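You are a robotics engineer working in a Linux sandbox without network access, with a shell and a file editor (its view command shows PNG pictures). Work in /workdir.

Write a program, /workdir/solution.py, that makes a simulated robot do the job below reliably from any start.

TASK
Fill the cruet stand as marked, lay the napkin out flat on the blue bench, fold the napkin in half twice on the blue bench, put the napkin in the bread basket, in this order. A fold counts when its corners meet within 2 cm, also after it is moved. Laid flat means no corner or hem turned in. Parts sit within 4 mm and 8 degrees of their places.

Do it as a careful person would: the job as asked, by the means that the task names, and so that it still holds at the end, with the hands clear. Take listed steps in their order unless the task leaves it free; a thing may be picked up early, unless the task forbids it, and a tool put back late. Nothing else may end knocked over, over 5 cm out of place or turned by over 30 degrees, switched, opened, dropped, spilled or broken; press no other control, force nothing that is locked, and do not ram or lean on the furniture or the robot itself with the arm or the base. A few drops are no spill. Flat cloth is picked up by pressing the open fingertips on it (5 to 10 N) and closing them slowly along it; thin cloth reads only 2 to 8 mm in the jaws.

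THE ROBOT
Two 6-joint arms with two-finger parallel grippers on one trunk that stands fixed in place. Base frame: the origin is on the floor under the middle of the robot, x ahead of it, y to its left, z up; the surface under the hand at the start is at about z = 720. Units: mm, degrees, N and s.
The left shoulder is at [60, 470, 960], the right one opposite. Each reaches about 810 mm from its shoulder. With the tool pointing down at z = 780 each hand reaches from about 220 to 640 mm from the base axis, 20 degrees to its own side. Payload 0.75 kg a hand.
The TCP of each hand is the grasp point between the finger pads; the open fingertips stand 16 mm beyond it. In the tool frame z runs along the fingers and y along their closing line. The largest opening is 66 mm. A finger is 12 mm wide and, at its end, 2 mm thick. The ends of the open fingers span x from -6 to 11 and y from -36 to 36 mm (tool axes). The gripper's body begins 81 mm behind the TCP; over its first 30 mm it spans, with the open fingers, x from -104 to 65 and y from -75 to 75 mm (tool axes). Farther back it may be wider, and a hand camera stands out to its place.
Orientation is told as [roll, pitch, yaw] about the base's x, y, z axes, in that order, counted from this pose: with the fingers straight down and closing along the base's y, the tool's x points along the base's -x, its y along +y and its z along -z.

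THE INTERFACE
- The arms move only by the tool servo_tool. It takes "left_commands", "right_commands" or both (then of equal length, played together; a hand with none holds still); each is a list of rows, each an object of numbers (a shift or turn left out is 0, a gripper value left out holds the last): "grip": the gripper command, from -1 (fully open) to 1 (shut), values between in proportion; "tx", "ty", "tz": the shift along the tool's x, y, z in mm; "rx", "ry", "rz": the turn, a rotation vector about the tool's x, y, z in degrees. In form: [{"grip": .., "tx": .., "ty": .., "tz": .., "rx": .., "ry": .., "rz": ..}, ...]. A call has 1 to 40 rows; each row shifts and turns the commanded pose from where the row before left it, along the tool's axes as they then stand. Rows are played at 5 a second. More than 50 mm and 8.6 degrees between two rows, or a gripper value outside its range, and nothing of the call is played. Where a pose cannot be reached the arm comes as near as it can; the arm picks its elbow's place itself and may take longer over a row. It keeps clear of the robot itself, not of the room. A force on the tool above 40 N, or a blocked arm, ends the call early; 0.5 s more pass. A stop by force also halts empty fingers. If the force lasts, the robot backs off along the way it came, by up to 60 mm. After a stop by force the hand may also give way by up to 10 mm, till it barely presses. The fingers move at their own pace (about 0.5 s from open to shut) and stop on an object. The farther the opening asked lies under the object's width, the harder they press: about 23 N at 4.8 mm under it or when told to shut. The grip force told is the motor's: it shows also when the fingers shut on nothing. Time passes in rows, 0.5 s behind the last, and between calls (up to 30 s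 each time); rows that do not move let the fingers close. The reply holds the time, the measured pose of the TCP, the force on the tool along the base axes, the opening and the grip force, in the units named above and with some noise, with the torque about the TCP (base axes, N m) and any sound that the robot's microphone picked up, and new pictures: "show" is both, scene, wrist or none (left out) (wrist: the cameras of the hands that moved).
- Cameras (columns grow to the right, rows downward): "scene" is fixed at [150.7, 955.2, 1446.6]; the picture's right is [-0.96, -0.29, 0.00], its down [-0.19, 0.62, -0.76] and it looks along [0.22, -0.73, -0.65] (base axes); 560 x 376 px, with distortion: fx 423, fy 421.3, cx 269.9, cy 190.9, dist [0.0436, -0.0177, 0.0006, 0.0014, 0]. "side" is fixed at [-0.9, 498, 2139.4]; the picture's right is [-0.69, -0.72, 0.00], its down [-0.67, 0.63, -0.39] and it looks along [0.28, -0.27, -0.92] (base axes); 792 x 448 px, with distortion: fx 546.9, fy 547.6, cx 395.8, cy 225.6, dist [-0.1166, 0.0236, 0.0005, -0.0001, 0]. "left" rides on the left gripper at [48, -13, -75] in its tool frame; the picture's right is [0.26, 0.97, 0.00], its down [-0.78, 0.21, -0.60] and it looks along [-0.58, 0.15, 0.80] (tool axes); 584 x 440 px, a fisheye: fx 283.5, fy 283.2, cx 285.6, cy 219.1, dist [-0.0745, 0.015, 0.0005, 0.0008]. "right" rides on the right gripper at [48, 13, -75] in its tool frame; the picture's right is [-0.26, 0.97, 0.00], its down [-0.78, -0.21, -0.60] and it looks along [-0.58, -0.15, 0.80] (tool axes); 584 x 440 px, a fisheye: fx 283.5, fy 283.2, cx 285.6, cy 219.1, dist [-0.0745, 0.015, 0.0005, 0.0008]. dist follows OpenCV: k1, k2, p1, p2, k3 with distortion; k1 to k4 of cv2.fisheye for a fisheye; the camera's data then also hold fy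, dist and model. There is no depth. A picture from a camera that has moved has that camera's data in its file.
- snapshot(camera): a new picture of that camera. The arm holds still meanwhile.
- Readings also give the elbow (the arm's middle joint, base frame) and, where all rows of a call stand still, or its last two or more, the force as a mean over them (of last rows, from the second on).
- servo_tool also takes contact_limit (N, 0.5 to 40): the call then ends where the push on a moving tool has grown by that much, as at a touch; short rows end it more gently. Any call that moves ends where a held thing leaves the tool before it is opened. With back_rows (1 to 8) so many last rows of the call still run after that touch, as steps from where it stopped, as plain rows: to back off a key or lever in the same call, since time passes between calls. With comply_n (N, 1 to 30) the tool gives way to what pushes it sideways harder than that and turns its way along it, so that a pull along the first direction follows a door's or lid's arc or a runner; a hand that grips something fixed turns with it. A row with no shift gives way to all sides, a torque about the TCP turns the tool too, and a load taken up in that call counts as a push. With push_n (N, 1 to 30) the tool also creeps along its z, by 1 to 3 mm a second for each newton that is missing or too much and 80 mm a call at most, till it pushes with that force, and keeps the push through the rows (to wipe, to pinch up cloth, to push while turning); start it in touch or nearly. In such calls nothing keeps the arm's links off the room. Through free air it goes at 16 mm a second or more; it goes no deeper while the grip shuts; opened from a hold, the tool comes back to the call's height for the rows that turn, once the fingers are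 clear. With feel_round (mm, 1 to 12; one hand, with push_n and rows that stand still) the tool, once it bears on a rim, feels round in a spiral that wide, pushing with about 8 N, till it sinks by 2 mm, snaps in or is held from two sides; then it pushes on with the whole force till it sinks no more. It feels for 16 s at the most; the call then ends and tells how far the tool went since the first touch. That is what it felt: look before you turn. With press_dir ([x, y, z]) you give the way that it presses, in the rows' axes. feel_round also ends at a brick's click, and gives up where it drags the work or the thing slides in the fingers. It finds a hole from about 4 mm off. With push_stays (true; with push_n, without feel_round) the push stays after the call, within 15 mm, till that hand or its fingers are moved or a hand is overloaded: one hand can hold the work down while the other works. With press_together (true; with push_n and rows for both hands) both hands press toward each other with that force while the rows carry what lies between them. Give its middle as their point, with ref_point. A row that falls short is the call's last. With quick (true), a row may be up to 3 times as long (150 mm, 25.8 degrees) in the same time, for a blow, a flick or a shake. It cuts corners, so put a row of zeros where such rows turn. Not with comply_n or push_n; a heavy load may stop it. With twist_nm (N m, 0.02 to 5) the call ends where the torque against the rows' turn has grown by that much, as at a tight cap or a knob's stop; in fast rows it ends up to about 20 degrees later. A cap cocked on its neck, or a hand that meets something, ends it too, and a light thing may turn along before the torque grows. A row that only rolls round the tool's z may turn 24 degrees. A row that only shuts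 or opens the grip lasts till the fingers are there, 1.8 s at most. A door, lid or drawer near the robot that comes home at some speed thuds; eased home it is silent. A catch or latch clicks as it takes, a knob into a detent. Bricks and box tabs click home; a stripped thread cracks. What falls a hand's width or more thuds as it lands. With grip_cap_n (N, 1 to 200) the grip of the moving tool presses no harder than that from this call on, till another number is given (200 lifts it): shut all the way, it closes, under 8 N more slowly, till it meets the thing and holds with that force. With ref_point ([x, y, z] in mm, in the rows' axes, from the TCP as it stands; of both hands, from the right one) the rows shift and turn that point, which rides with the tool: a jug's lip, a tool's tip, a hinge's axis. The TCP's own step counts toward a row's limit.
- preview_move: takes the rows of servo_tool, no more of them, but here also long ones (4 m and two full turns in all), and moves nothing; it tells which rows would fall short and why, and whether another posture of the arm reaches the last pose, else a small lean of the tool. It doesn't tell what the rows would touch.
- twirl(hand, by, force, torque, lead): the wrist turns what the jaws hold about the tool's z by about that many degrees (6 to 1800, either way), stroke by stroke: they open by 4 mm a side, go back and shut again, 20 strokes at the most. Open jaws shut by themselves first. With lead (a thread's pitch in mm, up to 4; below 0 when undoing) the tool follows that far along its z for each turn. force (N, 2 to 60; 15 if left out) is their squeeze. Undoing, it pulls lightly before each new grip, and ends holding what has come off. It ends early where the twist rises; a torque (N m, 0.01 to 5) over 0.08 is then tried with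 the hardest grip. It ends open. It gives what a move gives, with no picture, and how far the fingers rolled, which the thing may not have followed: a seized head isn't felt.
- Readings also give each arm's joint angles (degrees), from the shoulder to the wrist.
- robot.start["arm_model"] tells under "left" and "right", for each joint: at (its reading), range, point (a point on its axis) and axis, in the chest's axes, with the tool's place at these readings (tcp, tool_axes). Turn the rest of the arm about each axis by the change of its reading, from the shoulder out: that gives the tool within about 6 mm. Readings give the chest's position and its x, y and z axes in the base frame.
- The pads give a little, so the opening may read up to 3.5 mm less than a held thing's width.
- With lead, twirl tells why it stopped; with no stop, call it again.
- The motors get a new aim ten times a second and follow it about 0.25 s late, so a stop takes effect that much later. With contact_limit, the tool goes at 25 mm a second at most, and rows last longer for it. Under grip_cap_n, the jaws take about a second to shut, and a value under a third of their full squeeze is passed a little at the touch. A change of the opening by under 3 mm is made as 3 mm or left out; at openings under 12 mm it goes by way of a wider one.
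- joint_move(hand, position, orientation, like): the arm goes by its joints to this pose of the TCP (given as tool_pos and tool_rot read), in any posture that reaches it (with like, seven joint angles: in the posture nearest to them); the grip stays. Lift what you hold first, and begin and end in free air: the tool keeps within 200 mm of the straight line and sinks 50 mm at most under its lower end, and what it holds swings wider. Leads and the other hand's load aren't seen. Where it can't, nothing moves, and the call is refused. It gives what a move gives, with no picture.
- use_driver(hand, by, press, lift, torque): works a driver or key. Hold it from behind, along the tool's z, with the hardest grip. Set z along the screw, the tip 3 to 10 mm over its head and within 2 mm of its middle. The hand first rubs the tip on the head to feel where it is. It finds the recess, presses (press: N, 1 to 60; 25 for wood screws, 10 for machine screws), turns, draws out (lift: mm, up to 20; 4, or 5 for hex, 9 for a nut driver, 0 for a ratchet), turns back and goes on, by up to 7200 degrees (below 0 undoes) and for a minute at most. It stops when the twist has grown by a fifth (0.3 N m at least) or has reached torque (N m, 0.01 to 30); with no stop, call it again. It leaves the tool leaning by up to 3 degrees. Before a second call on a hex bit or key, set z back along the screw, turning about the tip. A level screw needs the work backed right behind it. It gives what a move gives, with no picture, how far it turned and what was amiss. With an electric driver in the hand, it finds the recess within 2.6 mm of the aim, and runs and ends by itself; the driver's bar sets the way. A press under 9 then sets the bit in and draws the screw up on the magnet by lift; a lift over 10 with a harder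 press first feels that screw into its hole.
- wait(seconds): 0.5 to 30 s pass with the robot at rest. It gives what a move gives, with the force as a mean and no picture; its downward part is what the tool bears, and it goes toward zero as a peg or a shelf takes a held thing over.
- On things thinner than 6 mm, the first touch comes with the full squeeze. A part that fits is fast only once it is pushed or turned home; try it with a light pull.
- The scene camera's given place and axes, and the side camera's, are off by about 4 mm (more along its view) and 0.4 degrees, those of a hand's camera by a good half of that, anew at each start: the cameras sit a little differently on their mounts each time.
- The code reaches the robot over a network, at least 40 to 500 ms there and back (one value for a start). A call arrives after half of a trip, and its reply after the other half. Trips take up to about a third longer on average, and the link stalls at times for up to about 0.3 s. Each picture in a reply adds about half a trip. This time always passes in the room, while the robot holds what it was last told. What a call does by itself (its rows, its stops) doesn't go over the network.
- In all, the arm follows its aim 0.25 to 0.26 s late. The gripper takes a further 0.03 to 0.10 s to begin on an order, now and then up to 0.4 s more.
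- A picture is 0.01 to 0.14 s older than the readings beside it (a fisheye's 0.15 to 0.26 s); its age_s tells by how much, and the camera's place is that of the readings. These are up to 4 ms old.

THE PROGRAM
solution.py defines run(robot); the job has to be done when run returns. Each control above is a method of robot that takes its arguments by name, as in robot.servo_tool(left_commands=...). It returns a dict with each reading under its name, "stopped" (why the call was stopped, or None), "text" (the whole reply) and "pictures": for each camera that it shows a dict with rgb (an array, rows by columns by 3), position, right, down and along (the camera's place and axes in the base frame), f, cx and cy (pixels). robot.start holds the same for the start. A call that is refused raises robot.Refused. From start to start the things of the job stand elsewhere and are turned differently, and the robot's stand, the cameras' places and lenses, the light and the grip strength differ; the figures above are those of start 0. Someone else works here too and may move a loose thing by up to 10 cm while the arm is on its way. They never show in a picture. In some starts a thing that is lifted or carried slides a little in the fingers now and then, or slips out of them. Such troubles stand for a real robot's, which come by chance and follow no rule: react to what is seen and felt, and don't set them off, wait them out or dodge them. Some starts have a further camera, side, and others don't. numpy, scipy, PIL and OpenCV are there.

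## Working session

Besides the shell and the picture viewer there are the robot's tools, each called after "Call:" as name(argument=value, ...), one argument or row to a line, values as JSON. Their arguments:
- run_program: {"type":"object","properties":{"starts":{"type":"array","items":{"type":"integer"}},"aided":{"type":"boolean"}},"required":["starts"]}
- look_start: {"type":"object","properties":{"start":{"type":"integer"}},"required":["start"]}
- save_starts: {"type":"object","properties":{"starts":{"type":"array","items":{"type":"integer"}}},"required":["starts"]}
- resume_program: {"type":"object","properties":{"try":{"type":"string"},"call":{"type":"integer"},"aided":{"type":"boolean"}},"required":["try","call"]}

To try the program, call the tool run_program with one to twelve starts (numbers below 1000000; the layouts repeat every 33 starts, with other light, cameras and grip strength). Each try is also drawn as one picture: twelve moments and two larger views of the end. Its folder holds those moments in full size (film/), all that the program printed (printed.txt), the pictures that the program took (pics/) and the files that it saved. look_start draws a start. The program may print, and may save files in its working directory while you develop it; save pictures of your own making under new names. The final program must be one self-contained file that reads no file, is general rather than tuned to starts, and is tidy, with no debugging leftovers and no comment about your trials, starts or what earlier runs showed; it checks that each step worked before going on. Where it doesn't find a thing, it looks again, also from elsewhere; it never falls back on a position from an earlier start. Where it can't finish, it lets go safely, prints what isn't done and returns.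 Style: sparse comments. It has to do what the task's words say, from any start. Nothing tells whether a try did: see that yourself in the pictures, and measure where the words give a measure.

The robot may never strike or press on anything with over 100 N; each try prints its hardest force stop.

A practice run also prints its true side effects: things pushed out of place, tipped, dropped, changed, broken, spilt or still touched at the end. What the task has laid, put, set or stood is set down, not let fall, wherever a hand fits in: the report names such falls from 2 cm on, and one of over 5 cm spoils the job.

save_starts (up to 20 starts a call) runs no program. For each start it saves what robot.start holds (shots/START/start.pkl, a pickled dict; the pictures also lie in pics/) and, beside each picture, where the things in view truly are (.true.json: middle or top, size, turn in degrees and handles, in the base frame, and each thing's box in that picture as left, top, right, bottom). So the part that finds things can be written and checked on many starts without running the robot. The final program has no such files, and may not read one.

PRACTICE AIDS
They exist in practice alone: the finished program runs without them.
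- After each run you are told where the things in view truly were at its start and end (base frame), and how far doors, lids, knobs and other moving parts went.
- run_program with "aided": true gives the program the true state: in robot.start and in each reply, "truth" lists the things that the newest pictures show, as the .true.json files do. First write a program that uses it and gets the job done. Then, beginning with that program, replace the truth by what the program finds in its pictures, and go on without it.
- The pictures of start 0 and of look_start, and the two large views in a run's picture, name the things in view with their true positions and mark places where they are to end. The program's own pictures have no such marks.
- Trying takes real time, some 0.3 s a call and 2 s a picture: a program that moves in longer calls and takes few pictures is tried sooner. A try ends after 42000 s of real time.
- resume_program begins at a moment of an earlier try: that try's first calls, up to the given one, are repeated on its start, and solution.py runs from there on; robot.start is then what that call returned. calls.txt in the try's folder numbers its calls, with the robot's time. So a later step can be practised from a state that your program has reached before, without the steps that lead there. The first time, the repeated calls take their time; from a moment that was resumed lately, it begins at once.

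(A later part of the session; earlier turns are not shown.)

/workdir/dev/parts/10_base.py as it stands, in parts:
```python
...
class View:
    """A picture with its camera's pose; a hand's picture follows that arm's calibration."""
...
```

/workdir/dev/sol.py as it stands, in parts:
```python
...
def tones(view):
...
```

View /workdir/runs/151_start72/film.png

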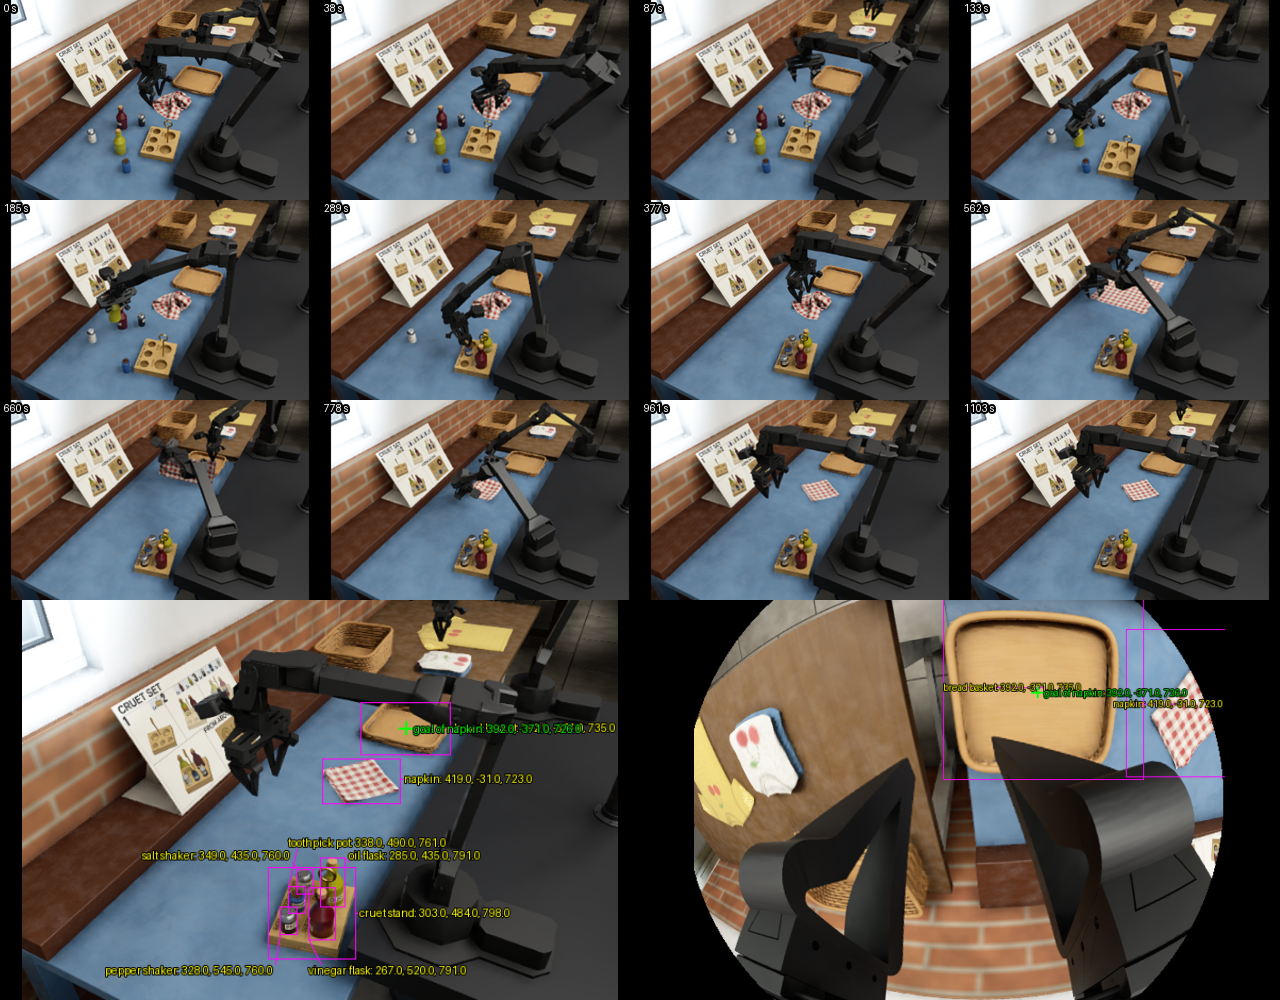

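```bash
cd /workdir/dev; grep -n "" ../runs/151_start72/out.txt | grep -A32 "fold2" | cut -c1-420 | head -60; sed -n 203,400p parts/10_base.py
```

```text
165: 804 pic12 fold2 [[574, -69, 16], [577, -60, 3], [577, -81, 3], [579, -78, 1]] 0.26 top 19 gaps [16, 17, 21, 18, 18, 4]
166:   seen 0.261 [168. 168. 169. 171.]  [5. 8. 3. 4.] [5. 4.] [14, 21, 14, 14] 
167:sides [168.2 167.7 169.2 170.6] 0.2608953168044077
168:pic13 near
169:layers [581.4 -79.6] (np.float32(0.78179467), array([10.6,  3.5]))
170:covered [579.7 -81.4] [581.4 -79.6]
171:JUDGE [[10.6, 3.5], [12.8, 3.5], [0.0, 1.6], [0.0, 3.6]] 12.9
172: 841 pic14 turned [[515, -33, 16], [511, -24, 3], [526, -38, 3], [526, -35, 1]] 0.26 top 17 gaps [16, 17, 20, 18, 18, 3]
173:   seen 0.261 [171. 168. 169. 168.]  [3. 4. 6. 4.] [4. 1.] [16, 16, 20, 15] 
174:OFF right 852.3 [ 342.2 -113.5  765.6   52.     0.   -42. ] [-2.6 -4.  -7.  -1.2 -0.  -0.3] -90 right joints allow a turn about the tool's z of: [90.0, -260.0]
175:[-0.4, 0.0, -0.0] [1.1, 1.3, 2.4] [1.3, -0.5, -0.2] [0.9, -2.2, 0.0] [0.6, -2.6, -0.3] [-0.0, -2.2, -0.3] [0.3, -2.7, 0.0] STOP right 864.0 stopped in row 1 (right hand): the force on the tool passed its limit at 41 N (the reading [-1.2 -0.8  3.9] [-1.6 -2.2 -2.9]
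176:[0.2, -2.6, -0.1] [0.5, -2.9, 1.9]  865 under [[524, -26, 16], [519, -17, 3], [535, -31, 3], [534, -28, 1]] 0.26 top 18 gaps [16, 17, 21, 18, 18, 3]
177:clamp 0.0 [83.9 19.2 11.3]
178: 868 clamped [[523, -26, 16], [519, -17, 3], [535, -31, 3], [534, -28, 1]] 0.26 top 16 gaps [16, 18, 21, 18, 18, 3]
179:STOP left 881.8 out of reach [ 2.6 -3.5  2.4] [0.4 0.2 1.6]
180:STOP right 881.8 out of reach [ 1.  -0.7 -1.4] [-120.  -152.3 -177.8]
181:mishap an arm was stopped on its way: out of reach
182:STOP right 886.5 out of reach [ 1.9  3.4 -2.5] [-183.1  219.8 -147.3]
183:STOP right 889.2 out of reach [ 1.2  2.9 -4.1] [-183.6  218.4 -147.5]
184:STOP left 894.1 out of reach [ 0.7 -0.1 -2.5] [ 34.7 259.8  -7.9]
185:STOP right 894.1 out of reach [-2.1 -3.5 -1.3] [-125.4 -157.  -146.2]
186:mishap an arm was stopped on its way: out of reach
187:STOP right 897.3 out of reach [-2.1 -2.9 -2.7] [-176.9  233.4 -132. ]
188:STOP right 900.2 out of reach [-1.1 -2.5 -1.8] [-176.5  232.8 -131.7]
189:STOP left 905.2 out of reach [ 4.1 -0.1  2.9] [ 34.5 261.3  -8.8]
190:STOP right 905.2 out of reach [-1.7 -3.4 -1.3] [-119.7 -143.9 -134.2]
191:mishap an arm was stopped on its way: out of reach
192:OFF right 927.4 [ 380. -520. 1080.    0.    0.    0.] [-3.5 -1.7  1.1 -0.9  6.8 31.7] 33 right joints allow a turn about the tool's z of: [0.0, 0.0] / stops so far: 1, the hardest at 41 N
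193:STOP left 930.4 out of reach [4.1 0.2 0.6] [ 35.2 259.5  -9.8]
194:STOP right 930.4 out of reach [ 5.4 -0.4  2.6] [  46.6 -324.   -13.9]
195:mishap an arm was stopped on its way: out of reach
196:OFF right 934.6 [ 380. -520. 1080.    0.    0.    0.] [-2.5 16.5  0.6 -4.8  0.9  5.4] 33 right hand out of reach, approached as far as the arm can: row 1 (row 1: joint 4 at its end (1 is at the shoulder); short by 18.0 mm and 6.0 degrees) / right joints allow a turn about the tool's z of: [0.0, -340.0] / stops so far: 1, the hardest at 41 N
197:STOP left 938.9 out of reach [-3.3  3.2 -2. ] [ 16.6 130.1  -4.6]

    def read(self, reply):
        self.force = np.array(reply[self.name + "_force"], float)
        self.width = reply[self.name + "_grip_width"]
        told = np.array(reply[self.name + "_joint angles"], float)[[0, 1, 3, 4, 5, 6]]
        fine = self.inverse(np.array(reply[self.name + "_tool_pos"]),
                            tool_axes(reply[self.name + "_tool_rot"]), told)[0]
        self.joints = fine if np.abs(fine - told).max() < 0.5 else told

    def forward(self, q):
        base = about_z(-self.side * q[0])
        fore = base @ about_y(q[1] + q[2])
        axes = fore @ about_z(-self.side * q[3]) @ about_y(q[4]) @ about_z(-self.side * q[5])
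        elbow = self.shoulder + self.upper * (base @ about_y(q[1] + self.crank))[:, 2]
        return elbow + self.fore * fore[:, 2] + self.hand * axes[:, 2], axes

    def inverse(self, position, axes, near):
        """Joint angles for a pose, and how many degrees the elbow is from being stretched."""
        wrist = position - self.hand * axes[:, 2] - self.shoulder
        span, azimuth = norm(wrist), heading(wrist)
        cosine = (span ** 2 - self.upper ** 2 - self.fore ** 2) / (2 * self.upper * self.fore)
        bend = np.arccos(np.clip(cosine, -1, 1))
        lift = np.degrees(np.arctan2(norm(wrist[:2]), wrist[2])
                          - np.arctan2(self.fore * np.sin(bend), self.upper + self.fore * np.cos(bend)))
        bend = np.degrees(bend)
        rest = (about_z(azimuth) @ about_y(lift + bend)).T @ axes
        first, last = heading(rest[:, 2]), heading([-rest[2, 0], rest[2, 1]])
        middle = np.degrees(np.arccos(np.clip(rest[2, 2], -1, 1)))
        options = np.array([[-self.side * azimuth, lift - self.crank, bend + self.crank,
                             -self.side * (first + flip), middle * (1 - flip / 90), -self.side * (last + flip)]
                            for flip in (0, 180)])
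        options = near + wrap(options - near)
        q = options[np.argmin(np.abs(options - near)[:, 3:].sum(1))]
        return q, bend - 10 if cosine < 1 else -10 - 100 * (cosine - 1)

    def posture(self, pose, most_twist=100):
        """The usual joint angles for a pose, with the wrist bent downward and its roll told by the yaw."""
        roll = self.side * (pose[5] - heading(pose[:2] - self.shoulder[:2]))
        q, spare = self.solve(pose, np.array([0, 0, 90, 0, 80, roll]))
        if wrap(q[4]) < 0 or abs(q[3]) > 60:
            twist = wrap(q[3] + 180 * (wrap(q[4]) < 0))
            q, spare = self.solve(pose, np.array([0, 0, 90, twist, 60, roll - twist]))
        return q, min(spare, q[4] - 12, most_twist - abs(q[3]))

    def frame(self, joints=None, errors=None):
        errors = self.errors if errors is None else errors
        position, axes = self.forward((self.joints if joints is None else joints) + errors[:6])
        return position + errors[12:], axes

    def solve(self, pose, near):
        """The readings at which the tool truly has this pose, and how many degrees the joints have to spare."""
        q, spare = self.inverse(pose[:3] - self.errors[12:], tool_axes(pose[3:]), near + self.errors[:6])
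        # a stretched elbow may come back bent the wrong way
        q = q - self.errors[:6] + max(0, self.crank + 12 - q[2]) * np.array([0, -0.5, 1, 0, -0.5, 0])
        return q, min(spare, (q - self.limits[:, 0]).min(), (self.limits[:, 1] - q).min(), q[2] - self.crank - 10)

    def pose(self, joints=None):
        joints = self.joints if joints is None else joints
        position, axes = self.frame(joints)
        angles = tool_angles(axes)
        expected = self.side * (joints[5] - joints[0])
        angles[2] = expected + wrap(angles[2] - expected)
        return np.r_[position, angles]

    def lag(self, q):
        """How far the soft joints sag from their command, and how far friction lets them trail it."""
        sines = np.sin(np.radians([q[1] + self.crank, q[1] + q[2], q[1] + q[2] + q[4]]))
        elbow = 3.0 * sines[1] + 0.65 * sines[2]
        shoulder = 5.4 * sines[0] + elbow
        return (np.array([0, 0.2 * shoulder, 0.12 * elbow, 0, 0, 0]),
                np.array([0.18, 0.5 + 0.11 * abs(shoulder), 0.45, 0.15, 0.25, 0.18]))

    def give(self, force):
        """How far a force on the fingers shifts and turns the tool."""
        here, axes = self.frame()
        slopes = np.array([self.frame(self.joints + step)[0] - here for step in np.eye(6)])
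        there, bent = self.frame(self.joints + SOFTNESS * (slopes @ force) * 0.0573)
        return np.r_[there - here, wrap(tool_angles(bent) - tool_angles(axes))]

    def drag(self):
        """Where each joint stands in its friction band: 1 when it is being drawn upward, -1 downward."""
        sag, friction = self.lag(self.joints)
        return (self.command + sag - self.joints) / friction

    def assume(self, drag):
        sag, friction = self.lag(self.joints)
        self.command = self.joints - sag + drag * friction

    def rows(self, poses, grips):
        """Servo rows that lead through the poses; with each, its joint command and how the joints then move."""
        q, drag = self.joints, np.clip(self.drag(), -1, 1)
        position, axes = self.forward(self.command)
        rows, states, run = [], [], np.zeros(6)
        for pose, grip in zip(poses, grips):
            step = self.solve(pose, q)[0] - q
            q, drag = q + step, np.clip(drag + step / 0.06, -1, 1)
            run = np.where(run * step > 0, run, 0) + step
            sag, friction = self.lag(q)
            aim, aim_axes = self.forward(q - sag + drag * friction)
            shift, twist = axes.T @ (aim - position), turn_of(axes.T @ aim_axes)
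            shift, twist = shift * min(1, 49.5 / (norm(shift) + 1e-9)), twist * min(1, 8.5 / (norm(twist) + 1e-9))
            position, axes = position + axes @ shift, axes @ turn(twist)
            rows.append(dict(zip(("tx", "ty", "tz", "rx", "ry", "rz", "grip"), map(float, [*shift, *twist, grip]))))
            states.append((self.inverse(position, axes, q)[0], run))
        return rows, states


def grip_for(width):
    return float(np.clip(1 - width / 33.0, -1, 1))


class Rig:
    def __init__(self, robot):
        self.robot = robot
        self.left, self.right = Arm(robot.start, "left"), Arm(robot.start, "right")
        self.arms = [self.left, self.right]
        self.fixed = [name for name in ("side", "scene") if name in robot.start["pictures"]]  # dev
        self.rested = True

    def other(self, arm):
        return self.right if arm is self.left else self.left

    def note(self, reply):
        self.reply, self.rested = reply, False
        for arm in self.arms:
            arm.read(reply)
        return reply["stopped"]

    def play(self, paths, grips=None, pressing=False, **options):
        """Plays equally long lists of poses, one a row; returns why it was stopped, or None."""
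        first, count = 0, len(next(iter(paths.values())))
        grips = {arm: np.broadcast_to((grips or {}).get(arm, arm.grip), count) for arm in paths}
        while first < count:
            last = first + int(np.ceil((count - first) / np.ceil((count - first) / 40)))
            commands, states = {}, {}
            for arm, path in paths.items():
                commands[arm.name + "_commands"], states[arm] = arm.rows(path[first:last], grips[arm][first:last])
            stopped = self.note(self.robot.servo_tool(**commands, **options))
            cut = re.search(r"(?:the arm can:|stopped in) row (\d+)", self.reply["text"])
            if cut:
                last = min(last, first + max(1, int(cut[1])))
            for arm, path in paths.items():
                (arm.command, run), arm.goal = states[arm][last - first - 1], np.array(path[last - 1])
                arm.grip = float(grips[arm][last - 1])
                if stopped or cut and norm(arm.pose()[:3] - arm.goal[:3]) > 12:
                    arm.command, arm.goal = arm.joints - arm.lag(arm.joints)[0], arm.pose()
                elif not pressing:
                    known = np.where(np.abs(run) > 1, np.sign(run), 0)
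                    arm.assume(np.clip(arm.drag(), np.where(known > 0, 0.8, -1.2), np.where(known < 0, -0.8, 1.2)))
            # bunched cloth that settles in the jaws is told as lost
            if stopped and not ("left the tool" in stopped and all(1 < arm.width < 12 for arm in paths)):
                return stopped
            if any(norm(arm.goal[:3] - path[last - 1][:3]) > 60 for arm, path in paths.items()):
                return "out of reach"
            first = last
        return None

    def move(self, routes, speed=170, grips=None, **options):
        """Moves the arms together along straight lines through their waypoints."""
        routes = {arm: np.vstack([arm.goal, np.atleast_2d(route)]) for arm, route in routes.items()}
        paths = {arm: [] for arm in routes}
        for leg in range(len(next(iter(routes.values()))) - 1):
            steps = np.array([route[leg + 1] - route[leg] for route in routes.values()])
            count = int(max(norm(steps[:, :3]).max() / (speed / 5), norm(steps[:, 3:]).max() / 7)) + 1
            for (arm, route), step in zip(routes.items(), steps):
                paths[arm] += [route[leg] + step * (k + 1) / count for k in range(count)]
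        return self.play(paths, grips, **options)

    def travel(self, routes, speed=170, grips=None):
        stopped = self.move(routes, speed, grips)
        if stopped:
            raise Mishap("an arm was stopped on its way: " + stopped)

    def settle(self, arms, within=1.0, tries=4):
        for _ in range(tries):
            off = [arm for arm in arms if norm(arm.pose()[:3] - arm.goal[:3]) > within]
            if not off:
                break
            self.play({arm: [arm.goal] for arm in off})

    def set_grip(self, grips, rows=2, **options):
        commands = {}
        for arm, grip in grips.items():
            commands[arm.name + "_commands"] = [{"grip": float(g)} for g in np.linspace(arm.grip, grip, rows + 1)[1:]]
            arm.grip = grip
        return self.note(self.robot.servo_tool(**commands, **options))

    def wait(self, seconds):
        self.note(self.robot.wait(seconds=seconds))
        self.rested = True

    def look(self, camera):
        arm = camera if isinstance(camera, Arm) else None
        if arm and not self.rested:
            self.wait(0.5)
        name = arm.name if arm else camera
        return View(self.robot.snapshot(camera=name)["pictures"][name], arm)
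```

```bash
cd /workdir/dev; grep -n "STOP\|OFF\|mishap" ../runs/151_start7[01]/out.txt | cut -c1-300; awk '$0 ~ /9[0-5][0-9]\.[0-9]/' ../runs/151_start72/calls.txt | cut -c1-200 | head -60; ls ../runs/151_start72
```

```text
../runs/151_start70/out.txt:247:mishap the napkin's corners do not meet
../runs/151_start70/out.txt:322:OFF left 1972.7 [533.5 108.9 841.    0.   -3.5 -29.4] [ 1.6 -0.4 17.  -0.1 -0.3 -0.1] 13 left joints allow a turn about the tool's z of: [180.0, -160.0]
../runs/151_start71/out.txt:141:OFF left 771.0 [ 559.6 -120.1  894.3   56.3   35.1 -160.8] [-1.1  0.1 -8.2 -1.  -0.5 -0.7] 4 left joints allow a turn about the tool's z of: [40.0, -300.0] / right joints allow a turn about the tool's z of: [110.0, -230.0]
../runs/151_start71/out.txt:187:OFF right 939.7 [ 601.1 -149.7  839.3    0.   -13.5   38.7] [ 1.4  0.3 18.7 -0.1 -0.   0.2] 12 right joints allow a turn about the tool's z of: [180.0, -170.0]
../runs/151_start71/out.txt:194:[-1.0, -0.0, -0.1] [0.2, 1.1, 1.7] [-0.0, 0.5, -0.1] [0.1, -2.2, -0.3] STOP right 988.4 stopped in row 1 (right hand): the force on the tool passed its limit at 44 N (the reading [ 0.3  1.6 -0.3] [-1.5 -3.5 -0.6]
../runs/151_start71/out.txt:195:[0.6, -3.8, 0.4] STOP right 990.0 stopped in row 2 (right hand): the force on the tool passed its limit at 40 N (the reading [-6.5 -5.9  9.1] [-3.1 -6.6 -1.6]
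../runs/151_start71/out.txt:196:[0.7, -7.3, -0.2] STOP right 991.4 stopped in row 2 (right hand): the force on the tool passed its limit at 48 N (the reading [-4.4 -5.3  7.7] [ -5.4 -10.8  -2.4]
../runs/151_start71/out.txt:197:[1.0, -12.2, -0.4] STOP right 992.8 stopped in row 3 (right hand): the force on the tool passed its limit at 47 N (the reading [-4.7 -4.4  5.8] [ -7.2 -14.2  -2.8]
../runs/151_start71/out.txt:198:[1.2, -16.2, 0.1] STOP right 994.2 stopped in row 3 (right hand): the force on the tool passed its limit at 44 N (the reading [-3.  -2.6  6.5] [ -4.3 -11.2  -4.1]
632 900.2 s servo_tool
633 901.3 s servo_tool
634 902.2 s servo_tool
635 903.3 s servo_tool
636 904.3 s servo_tool
637 905.2 s servo_tool
638 906.5 s servo_tool
639 912.0 s servo_tool
640 914.0 s servo_tool
641 914.9 s servo_tool
642 915.8 s servo_tool
643 916.7 s servo_tool
644 917.6 s servo_tool
645 918.6 s servo_tool
646 919.5 s servo_tool
647 920.5 s servo_tool
648 921.4 s servo_tool
649 922.3 s servo_tool
650 923.2 s servo_tool
651 924.1 s servo_tool
652 925.2 s servo_tool
653 926.3 s servo_tool
654 927.4 s servo_tool
655 928.4 s servo_tool
656 929.5 s servo_tool
657 930.4 s servo_tool
658 931.7 s servo_tool
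659 932.8 s servo_tool
660 933.7 s servo_tool
661 934.6 s servo_tool
662 936.1 s servo_tool
663 937.0 s servo_tool
664 938.0 s servo_tool
665 938.9 s servo_tool
666 940.8 s servo_tool
667 942.1 s servo_tool
668 943.0 s servo_tool
669 944.1 s servo_tool
670 945.6 s servo_tool
671 946.5 s servo_tool
672 947.7 s servo_tool
673 949.4 s servo_tool
674 950.5 s servo_tool
675 951.4 s servo_tool
676 952.5 s servo_tool
677 953.8 s servo_tool
678 954.7 s servo_tool
679 955.6 s servo_tool
680 956.5 s servo_tool
681 957.6 s servo_tool
682 959.5 s servo_tool
args10.pkl
args11.pkl
args13.pkl
calls.txt
ck_416.9_look.0.pkl
ck_465.4_look.1.pkl
ck_519.5_look.2.pkl
ck_570.5_look.3.pkl
ck_588.2_look.4.pkl
ck_677.6_fold1.9.pkl
ck_806.6_fold2.12.pkl
ck_843.9_turned.14.pkl
film
film.png
look00.pkl
look01.pkl
look02.pkl
look03.pkl
look04.pkl
look09.pkl
look12.pkl
look14.pkl
near05.pkl
near06.pkl
near07.pkl
near08.pkl
near10.pkl
near11.pkl
near13.pkl
out.txt
pics
printed.txt
solution.py
top00.png
top01.png
top02.png
top03.png
top04.png
top05.png
top06.png
top07.png
top08.png
top09.png
top10.png
top11.png
top12.png
top13.png
top14.png
```

```bash
cd /workdir/dev; sed -n 140,215p ../runs/151_start71/out.txt | cut -c1-260; python3 zo.py 4 400 151_start71:12,14,15,16 151_start72:12,14 2>&1 | tail -3; ls ../runs/151_start71/*.png; cat zo.py
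```

```text
[1.8, 1.8]
OFF left 771.0 [ 559.6 -120.1  894.3   56.3   35.1 -160.8] [-1.1  0.1 -8.2 -1.  -0.5 -0.7] 4 left joints allow a turn about the tool's z of: [40.0, -300.0] / right joints allow a turn about the tool's z of: [110.0, -230.0]
 786 pic15 fold1 [[249, -71, 2], [580, -78, 8], [583, -79, 1], [247, -62, 1]] 0.5 top 14 gaps [7, 9]
   seen 0.514 [336. 166. 339. 167.]  [6. 5. 0. 5.] [4. 2.] [14, 14, 12, 14] [163. 166.]
pic16 near
layers [248.4 -70.8] (np.float32(0.83509), array([1.9, 1. ]))
pic17 near
layers [582.5 -77.2] (np.float32(0.849701), array([0., 2.]))
JUDGE [[0.0, 0.0], [1.0, 1.9], [2.3, 2.0], [3.0, 0.0]] 3.0
corner [2.  2.5]
 816 arched [[273, -75, 4], [575, -81, 8], [577, -81, 1], [268, -67, 1]] 0.48 top 22 gaps [7, 9]
mouth [27.2 -3.5  3. ] 49.22897343623022 10.697060299316902
[-0.3, 0.7, 0.9] [0.2, 1.0, 1.8] [0.3, 0.6, 0.6] [1.1, 0.5, 0.3] [0.8, 1.5, 1.0] [0.4, 0.7, 0.7] [0.1, 0.2, 0.6] [1.5, -0.3, 2.0] [1.8, -0.1, 2.2]  829 under [[278, -74, 5], [575, -81, 8], [577, -81, 1], [278, -67, 3]] 0.48 top 25 gaps [7, 7]
 833 slid [[255, -65, 14], [575, -81, 8], [577, -81, 1], [256, -60, 8]] 0.49 top 21 gaps [7, 7]
clamp 2.1 [36.4 25.8  5.7]
 839 clamped [[252, -66, 23], [575, -81, 8], [577, -81, 1], [253, -63, 12]] 0.49 top 23 gaps [7, 11]
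corner [ 2. 23.]
under 0.0
 844 lifted [[263, -69, 61], [575, -81, 8], [577, -81, 1], [264, -67, 51]] 0.48 top 61 gaps [7, 10]
corner [-5.   7.5]
[-0.4, 1.4, 3.5] [0.2, 1.2, 3.3] [0.4, 0.8, 2.4] [1.3, 2.0, 2.5] [0.9, 1.2, 1.6] [-0.1, 0.6, 2.2] [0.5, 0.8, 2.5]  861 under [[248, -68, 26], [575, -81, 8], [577, -81, 1], [249, -66, 15]] 0.49 top 26 gaps [7, 11]
clamp 0.0 [24.2 15.1  4.9]
 865 clamped [[248, -68, 26], [575, -81, 8], [577, -81, 1], [249, -66, 14]] 0.49 top 26 gaps [7, 12]
corner [0. 7.]
[-0.8, -0.1, 3.2] [-0.5, -0.4, 3.1] [-0.6, -0.4, 2.3] [-1.3, -0.4, 1.9] [-0.8, -0.5, 2.5] [-1.2, -0.5, 1.6] [-0.9, -0.4, 3.1]  881 under [[248, -69, 25], [575, -80, 8], [577, -81, 1], [248, -67, 14]] 0.48 top 25 gaps [7, 11]
clamp 1.6 [38.8 13.2  3.6]
 885 clamped [[248, -69, 25], [576, -77, 8], [578, -78, 1], [248, -66, 14]] 0.48 top 25 gaps [7, 11]
lag 14 -2.7523447972519666
lag 7 -2.3394351503872226
lag 0 -1.105562297203697
lag -7 -0.8812622390404252
lag -14 -1.7032035667747536
lag -21 1.3474455186389918
lag -28 5.8426224002218845
under 0.0
 894 lifted [[276, -65, 89], [568, -79, 8], [571, -80, 1], [276, -62, 78]] 0.46 top 89 gaps [7, 11]
left 2.3740367668874427
 907 over [[559, -82, 46], [570, -78, 9], [572, -79, 1], [563, -67, 51]] 0.25 top 51 gaps [38, 46, 8, 16, 43, 52]
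corner [ 8.5 -2.5]
corner [10.5  3.5]
tips [array([2.1, 2. , 0.4]), array([1.7, 1.8, 0.3])]
 912 laid [[559, -88, 28], [570, -78, 8], [572, -79, 1], [563, -73, 34]] 0.26 top 35 gaps [24, 31, 7, 16, 27, 34]
 916 off [[570, -82, 5], [572, -80, 5], [572, -79, 1], [569, -75, 7]] 0.25 top 26 gaps [2, 5, 4, 7, 6, 7]
 920 off [[569, -82, 6], [572, -80, 5], [572, -79, 1], [569, -75, 8]] 0.26 top 16 gaps [3, 6, 4, 7, 6, 8]
 934 pic18 fold2 [[569, -82, 6], [572, -80, 5], [572, -79, 1], [569, -75, 8]] 0.26 top 16 gaps [3, 6, 4, 7, 6, 8]
   seen 0.264 [169. 169. 169. 171.]  [4. 4. 3. 2.] [3. 1.] [16, 16, 16, 13] 
sides [169.3 169.5 169.1 171. ] 0.263613406795225
OFF right 939.7 [ 601.1 -149.7  839.3    0.   -13.5   38.7] [ 1.4  0.3 18.7 -0.1 -0.   0.2] 12 right joints allow a turn about the tool's z of: [180.0, -170.0]
pic19 near
layers [573.5 -80.6] (np.float32(0.810504), array([8.8, 3.6]))
covered [574.1 -82.5] [573.5 -80.6]
JUDGE [[8.8, 3.6], [9.8, 5.6], [0.0, 0.0], [2.3, 2.0]] 11.2
 972 pic20 turned [[531, -37, 6], [530, -34, 5], [530, -33, 1], [525, -35, 7]] 0.27 top 15 gaps [3, 6, 4, 6, 5, 8]
   seen 0.266 [172. 169. 171. 169.]  [3. 3. 4. 2.] [2. 2.] [13, 16, 16, 14] 
[-1.0, -0.0, -0.1] [0.2, 1.1, 1.7] [-0.0, 0.5, -0.1] [0.1, -2.2, -0.3] STOP right 988.4 stopped in row 1 (right hand): the force on the tool passed its limit at 44 N (the reading [ 0.3  1.6 -0.3] [-1.5 -3.5 -0.6]
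[0.6, -3.8, 0.4] STOP right 990.0 stopped in row 2 (right hand): the force on the tool passed its limit at 40 N (the reading [-6.5 -5.9  9.1] [-3.1 -6.6 -1.6]
[0.7, -7.3, -0.2] STOP right 991.4 stopped in row 2 (right hand): the force on the tool passed its limit at 48 N (the reading [-4.4 -5.3  7.7] [ -5.4 -10.8  -2.4]
[1.0, -12.2, -0.4] STOP right 992.8 stopped in row 3 (right hand): the force on the tool passed its limit at 47 N (the reading [-4.7 -4.4  5.8] [ -7.2 -14.2  -2.8]
[1.2, -16.2, 0.1] STOP right 994.2 stopped in row 3 (right hand): the force on the tool passed its limit at 44 N (the reading [-3.  -2.6  6.5] [ -4.3 -11.2  -4.1]
[2.3, -11.9, -0.0]  994 under [[531, -37, 5], [530, -34, 5], [530, -33, 1], [525, -35, 7]] 0.26 top 18 gaps [3, 5, 4, 6, 5, 8]
clamp 3.0 [86.5 22.8 14.7]
 997 clamped [[531, -37, 5], [530, -34, 5], [530, -33, 1], [525, -35, 7]] 0.25 top 28 gaps [3, 5, 4, 6, 5, 8]
1005 laid [[481, -325, 11], [480, -324, 10], [480, -324, 7], [476, -328, 13]] 0.25 top 39 gaps [1, 4, 3, 6, 6, 8]
1015 pic21 stowed [[481, -325, 11], [480, -323, 10], [480, -324, 7], [477, -328, 13]] 0.26 top 22 gaps [2, 4, 3, 5, 6, 7]
   seen 0.252 [167. 165. 163. 166.]  [0. 2. 2. 1.] [1. 2.] [13, 16, 16, 10] 
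sides [167.5 165.5 162.8 166.1] 0.25167584940312215
pic22 near
layers [ 483.6 -321.4] (np.float32(0.811162), array([4. , 5.3]))
JUDGE [[4.0, 5.3], [5.0, 7.2], [0.0, 0.0], [2.3, 2.0]] 8.8
draw 2.8 [  -0. -171.]
1058 pic23 stowed [[481, -325, 11], [480, -323, 10], [480, -324, 7], [477, -328, 13]] 0.26 top 22 gaps [2, 4, 3, 5, 6, 7]
   seen 0.252 [168. 165. 163. 166.]  [1. 2. 2. 1.] [2. 2.] [13, 14, 14, 10] 
The cruet stand is filled and the folded napkin is in the bread basket.
../runs/151_start71/film.png
../runs/151_start71/top00.png
../runs/151_start71/top01.png
../runs/151_start71/top02.png
../runs/151_start71/top03.png
../runs/151_start71/top04.png
../runs/151_start71/top05.png
../runs/151_start71/top06.png
../runs/151_start71/top07.png
../runs/151_start71/top08.png
../runs/151_start71/top09.png
../runs/151_start71/top10.png
../runs/151_start71/top11.png
../runs/151_start71/top12.png
../runs/151_start71/top13.png
../runs/151_start71/top14.png
../runs/151_start71/top15.png
../runs/151_start71/top16.png
../runs/151_start71/top17.png
../runs/151_start71/top18.png
../runs/151_start71/top19.png
../runs/151_start71/top20.png
../runs/151_start71/top21.png
../runs/151_start71/top22.png
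../runs/151_start71/top23.png
"""zo.py cols size RUN:kL,kR : crops round the fingertips"""
import sys,cv2,numpy as np
cols=int(sys.argv[1]); sz=int(sys.argv[2]); ims=[]
for a in sys.argv[3:]:
    r,ks=a.split(':')
    for k in ks.split(','):
        im=cv2.imread('/workdir/runs/%s/top%02d.png'%(r,int(k.rstrip('LRlr'))))
        if k[-1] in 'LRlr': x=584*(k[-1] in 'Rr'); im=np.ascontiguousarray(np.rot90(im[20:280,x+155:x+415],1 if k[-1] in 'Rl' else -1))
        im=cv2.resize(im,(sz,sz),interpolation=cv2.INTER_CUBIC); cv2.putText(im,k,(5,22),0,.7,(0,255,255),2); ims.append(im)
ims+=[ims[0]*0]*(-len(ims)%cols)
cv2.imwrite('/workdir/dev/o.png',np.vstack([np.hstack(ims[k:k+cols]) for k in range(0,len(ims),cols)]))
```

```bash
cd /workdir/dev; grep -H " turned " ../runs/14[0-8]_*/out.txt ../runs/151*/out.txt | cut -c1-140; python3 zo.py 4 400 151_start71:18,20,21 151_start72:12,14
```

```text
../runs/147_start59/out.txt: 785 pic19 turned [[477, 45, 1], [482, 30, 4], [487, 28, 1], [494, 16, 5]] 0.24 top 30 gaps [16, 19, 6, 33, 17, 
../runs/147_start59/out.txt:RESULT turned 33 True the folds came open
../runs/147_start61/out.txt:1297 pic32 turned [[513, 19, 7], [508, 3, 6], [505, 13, 5], [501, 7, 7]] 0.25 top 29 gaps [16, 10, 10, 16, 8, 6]
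../runs/147_start61/out.txt:RESULT turned 17 True the folds came open
../runs/147_start61/out.txt:1337 pic34 turned [[520, 26, 7], [516, 10, 6], [512, 21, 5], [509, 15, 7]] 0.25 top 29 gaps [16, 9, 11, 15, 8, 6
../runs/147_start61/out.txt:RESULT turned 17 True the folds came open
../runs/147_start61/out.txt:1376 pic36 turned [[518, 22, 7], [513, 6, 6], [510, 17, 5], [507, 11, 7]] 0.25 top 28 gaps [16, 9, 11, 15, 8, 6]
../runs/147_start61/out.txt:RESULT turned 17 True the folds came open
../runs/147_start62/out.txt:1606 pic32 turned [[502, 24, 1], [490, 31, 8], [503, 30, 4], [501, 23, 2]] 0.24 top 23 gaps [15, 6, 13, 1, 14, 7
../runs/147_start62/out.txt:RESULT turned 16 True the folds came open
../runs/147_start63/out.txt:1373 pic35 turned [[479, 33, 15], [492, 32, 3], [495, 21, 5], [486, 19, 1]] 0.25 top 19 gaps [17, 22, 11, 20, 14
../runs/147_start63/out.txt:RESULT turned 22 True the folds came open
../runs/147_start63/out.txt:1415 pic37 turned [[487, 41, 15], [498, 40, 2], [500, 29, 3], [492, 27, 1]] 0.25 top 19 gaps [17, 21, 11, 20, 14
../runs/147_start63/out.txt:RESULT turned 21 True the folds came open
../runs/147_start63/out.txt:1454 pic39 turned [[493, 57, 15], [504, 55, 2], [505, 44, 4], [496, 42, 1]] 0.25 top 19 gaps [17, 21, 11, 20, 14
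../runs/147_start63/out.txt:RESULT turned 21 True the folds came open
../runs/147_start64/out.txt: 793 pic28 turned [[512, 25, 2], [503, 15, 5], [504, 5, 1], [505, 3, 4]] 0.27 top 18 gaps [13, 21, 10, 23, 12, 3
../runs/147_start64/out.txt:RESULT turned 23 True the folds came open
../runs/147_start64/out.txt:1198 pic51 turned [[489, 35, 8], [494, 32, 1], [495, 17, 2], [495, 22, 1]] 0.25 top 27 gaps [9, 20, 15, 16, 10, 
../runs/147_start64/out.txt:RESULT turned 20 True the folds came open
../runs/147_start64/out.txt:1229 pic53 turned [[489, 35, 8], [494, 33, 1], [494, 17, 2], [494, 22, 1]] 0.24 top 26 gaps [8, 19, 16, 15, 11, 
../runs/147_start64/out.txt:RESULT turned 20 True the folds came open
../runs/147_start64/out.txt:1259 pic55 turned [[490, 35, 10], [494, 34, 1], [495, 18, 3], [494, 23, 1]] 0.24 top 25 gaps [9, 19, 16, 15, 11,
../runs/147_start64/out.txt:RESULT turned 19 True the folds came open
../runs/147_start64/out.txt:1288 pic57 turned [[490, 32, 9], [492, 31, 1], [494, 15, 2], [493, 20, 1]] 0.24 top 25 gaps [8, 19, 16, 14, 11, 
../runs/147_start64/out.txt:RESULT turned 19 True the folds came open
../runs/147_start65/out.txt: 756 pic18 turned [[494, 2, 17], [500, -1, 2], [502, -8, 2], [504, -9, 1]] 0.24 top 18 gaps [16, 19, 7, 21, 8, 2
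../runs/147_start65/out.txt:RESULT turned 22 True the folds came open
../runs/147_start65/out.txt: 788 pic20 turned [[504, 13, 17], [510, 9, 2], [512, 2, 2], [513, 2, 1]] 0.24 top 17 gaps [16, 20, 7, 21, 7, 1]
../runs/147_start65/out.txt:RESULT turned 21 True the folds came open
../runs/151_start71/out.txt: 972 pic20 turned [[531, -37, 6], [530, -34, 5], [530, -33, 1], [525, -35, 7]] 0.27 top 15 gaps [3, 6, 4, 6, 5, 
../runs/151_start72/out.txt: 841 pic14 turned [[515, -33, 16], [511, -24, 3], [526, -38, 3], [526, -35, 1]] 0.26 top 17 gaps [16, 17, 20, 18
```

View /workdir/dev/o.png

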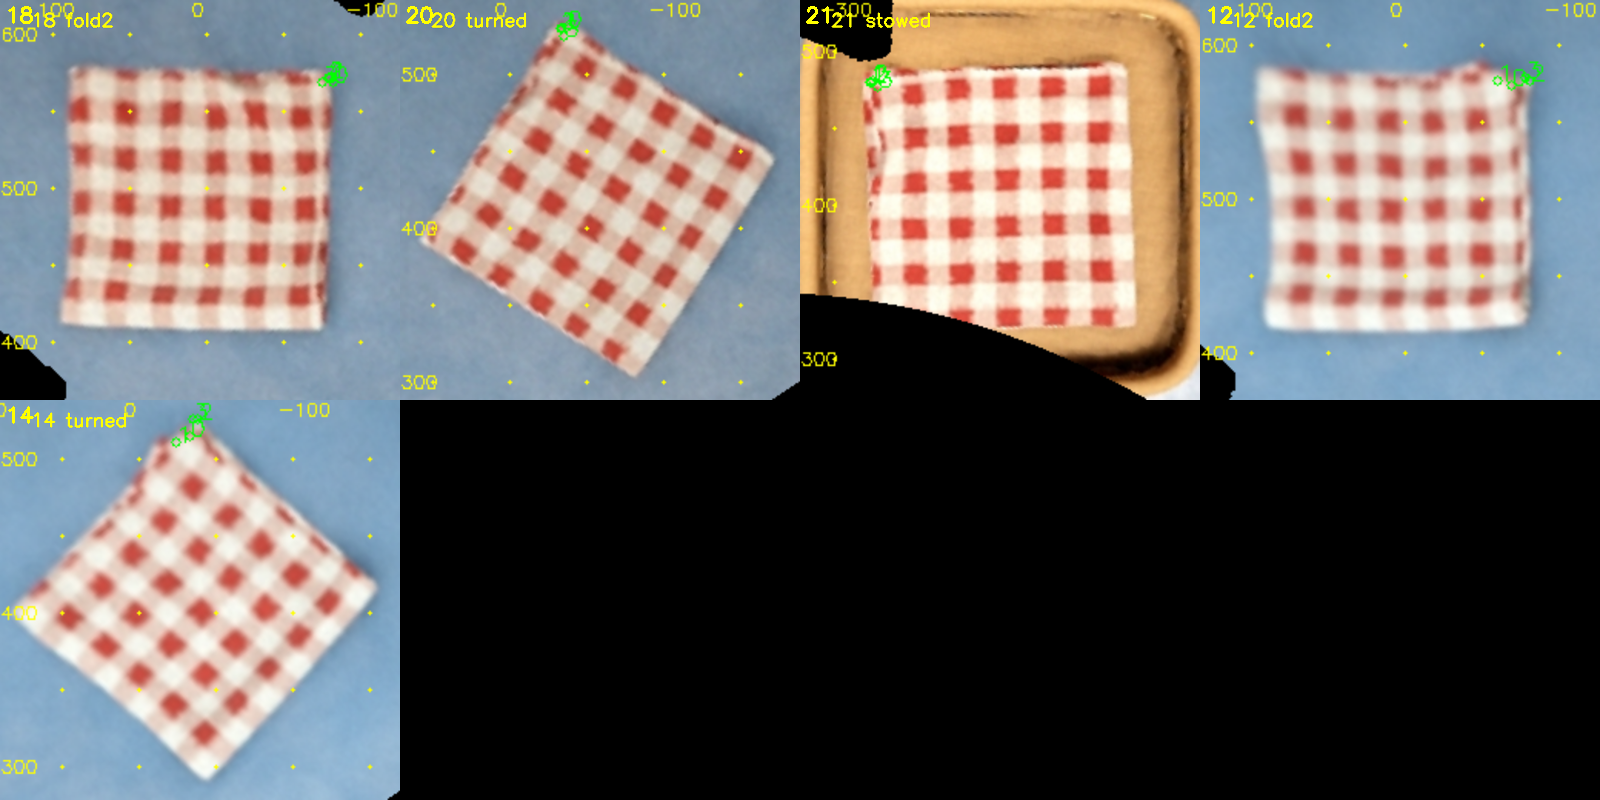

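```bash
cd /workdir/dev; python3 k12.py 151 | cut -c1-200; python3 - <<'EOF'
import cv2,glob,numpy as np
fs=sorted(glob.glob('/workdir/runs/151_start66/pics/0[78]*_right.png'))[:3]+['/workdir/runs/151_start66/pics/059_left.png','/workdir/runs/151_start66/pics/073_left.png']+sorted(glob.glob('/workdir/runs/151_start70/pics/0*_left.png'))[1:2]
ims=[cv2.imread(f) for f in fs]
cv2.imwrite('o.png',np.vstack([np.hstack(ims[:3]),np.hstack(ims[3:])]))
EOF
```

```text
151_start66





151_start70
 19 T25 T42   S96   U96   F79    S96   s97   S94   s97 s97   s97  S94   s96  s96 s96 S94   s95 s96  S97 s97 S97 s97 s98 s97 S96 |F 50 45   S77   S96   U95 s96 s96 s96   S89  s90  s92   s93   S96    S9
                1     1   *10      1     1    *3     3   3     3   *2     2    2   2   2     2   2   *3   3  *3   3   3   3   3  1        3-10   *12    12  12  12  12 *1-23 1-21 2-17 13-12 12-13 *19-1
              +10    10  2-13     *1     1    *1     1   1     1  1-9     1    1   1  *1     1   1   *3   3   5   4   4   4  *1  1        1-10    *1     1   1   1   1     1    1    1     1    *1      
      *     +1-24 u1-26 22-13 +17-10 17-13 17-27 17-10  17 17-11 17-9 17-10 17-9  17 +17 16-12  17 18-9  17  17  17  17  17 +19 21        1-42 15-18 u20-9  20  21  21    21   21   21    21   +19     1
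                1     1    *5      1     1     1     1   1     1   *4     2    4   3   2     2   2    4   4  *1   1   1   1   1  8       *1-42  1-10  1-10   1   2   1 *3-38 1-44 1-36  1-29  6-15  *6-1
151_start71
 18 T44 S65 U65 S94 s95 s96 s97 S97 S98 |F
      +   +      17  17  15  16  *4   3  1
                  1   1   1   1  *1   1  1
              u +11  11  11  11  10  *6  8
                 *1   1   1   1   1  *2  2
151_start72
 27 T38  S75 S96 s96 |F
      *   +3   6   6  1
           1  *1   2  3
        8-11  +9   9 10
           1   1   1  1
```

View /workdir/dev/o.png

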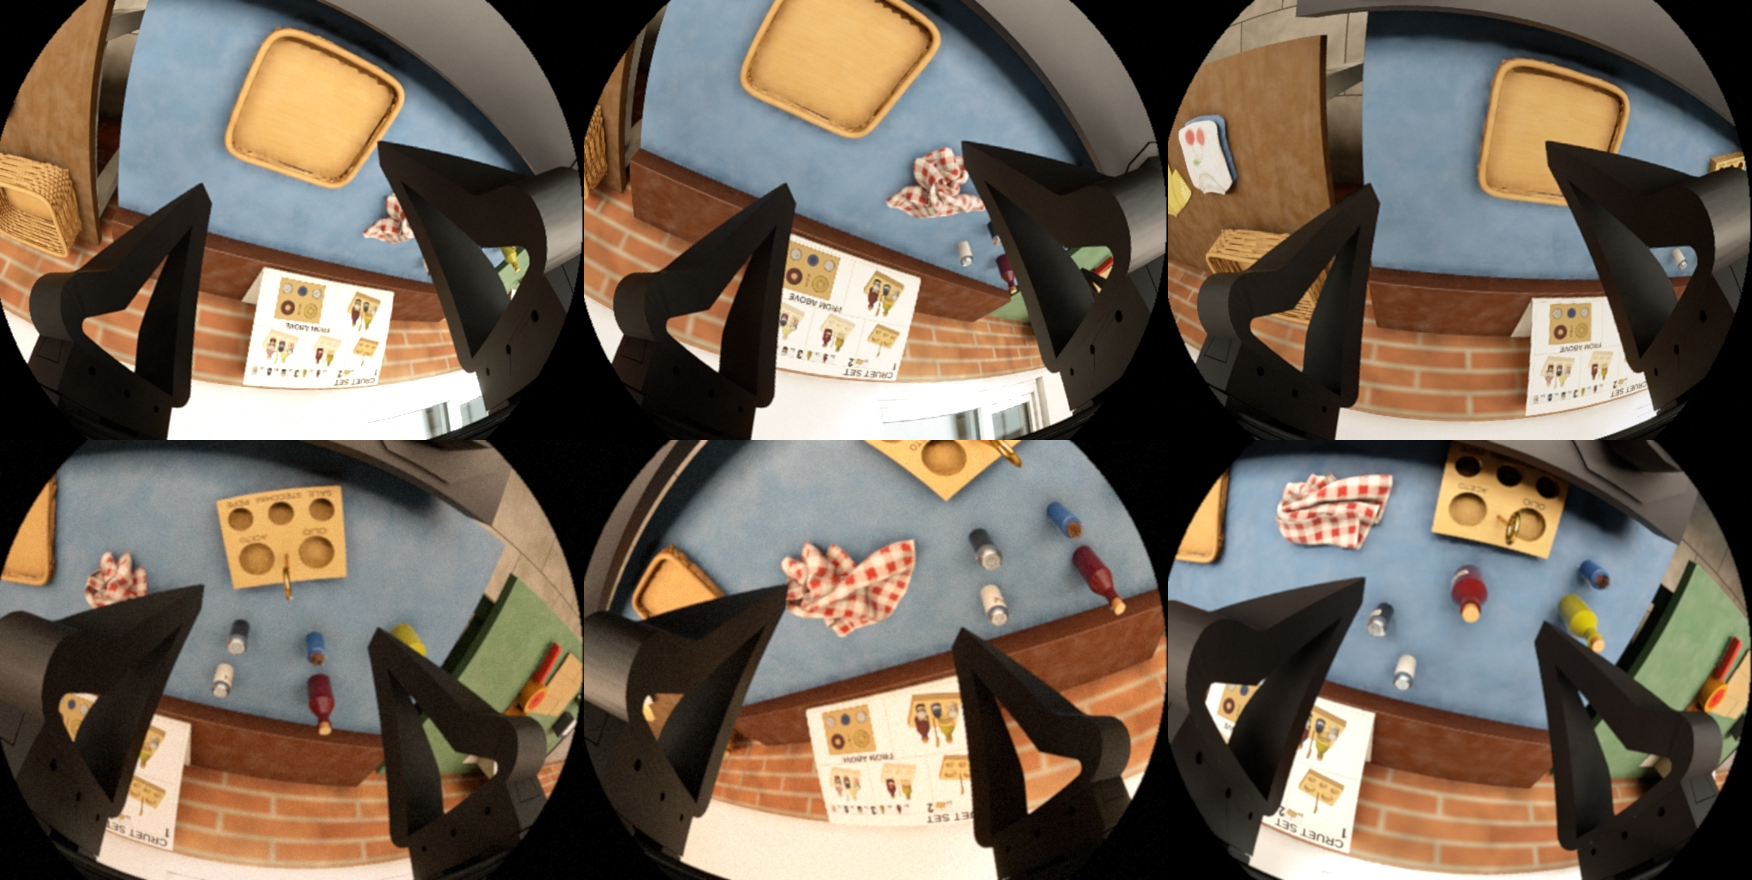

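```bash
cd /workdir/dev; cat > k38.py <<'EOF'
from devkit import *
import json
def load(f):
    p=json.load(open(f[:-4]+'.json')); p['rgb']=cv2.imread(f)[...,::-1].copy(); return View(p)
class A: tint=np.zeros(3)
for f,pts in (('077_right',[(300,100),(300,32),(232,130),(330,183),(398,95)]),('059_left',[(290,80),(25,80),(50,80)])):
    v=load('/workdir/runs/151_start66/pics/%s.png'%f); v.arm=A
    for x,y in pts: print(f,v.rgb[y,x],np.float32(tones(v)[y,x]).round(2).tolist())
EOF
python3 k38.py; head -c 600 ../runs/151_start66/pics/077_right.json
```

```text
{"position": [200.8, -335.5, 1159.5], "right": [-0.3738, 0.9261, 0.0515], "down": [0.6415, 0.2181, 0.7354], "along": [0.6699, 0.3079, -0.6756], "f": 283.5, "cx": 285.6, "cy": 219.1, "fy": 283.2, "dist": [-0.0745, 0.015, 0.0005, 0.0008], "model": "fisheye", "age_s": 0.257}Traceback (most recent call last):
  File "/workdir/dev/k38.py", line 8, in <module>
    for x,y in pts: print(f,v.rgb[y,x],np.float32(tones(v)[y,x]).round(2).tolist())
                                                  ~~~~~^^^
  File "/workdir/dev/sol.py", line 877, in tones
    values = sample(logs, pixels)[sample(blind(view), pixels, 1) == 0]
                                         ~~~~~^^^^^^
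  File "/workdir/dev/sol.py", line 420, in blind
    position, axes = view.tool
                     ^^^^^^^^^
AttributeError: 'View' object has no attribute 'tool'
```

```bash
cd /workdir/dev; cat > k38.py <<'EOF'
import cv2,numpy as np
for f,b,pts in (('077_right',[(180,100),(300,225),(450,130)],[(300,100),(300,32),(232,130),(330,183),(398,95)]),('059_left',[(170,60),(400,100),(300,180)],[(290,80),(25,80),(50,80)])):
    im=cv2.GaussianBlur(cv2.imread('/workdir/runs/151_start66/pics/%s.png'%f)[...,::-1].astype(float),(0,0),1)
    B=np.median([im[y,x] for x,y in b],0); print([im[y,x].round() for x,y in b])
    for x,y in pts:
        r,g,bl=np.log(im[y,x]+12)-np.log(B+12); print(f,im[y,x].round(),np.round([r-g,bl-g,g],2))
EOF
python3 k38.py
```

```text
[array([145., 168., 184.]), array([138., 162., 178.]), array([139., 161., 176.])]
077_right [255. 206. 126.] [ 0.35 -0.54  0.22]
077_right [227. 174. 107.] [ 0.39 -0.53  0.07]
077_right [225. 166.  94.] [ 0.43 -0.61  0.03]
077_right [228. 170. 100.] [ 0.42 -0.58  0.05]
077_right [181. 127.  67.] [ 0.47 -0.66 -0.22]
[array([149., 154., 155.]), array([140., 148., 150.]), array([127., 137., 139.])]
059_left [191. 134.  67.] [ 0.38 -0.63 -0.09]
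059_left [192. 140.  81.] [ 0.34 -0.51 -0.05]
059_left [139.  85.  38.] [ 0.49 -0.67 -0.51]
```

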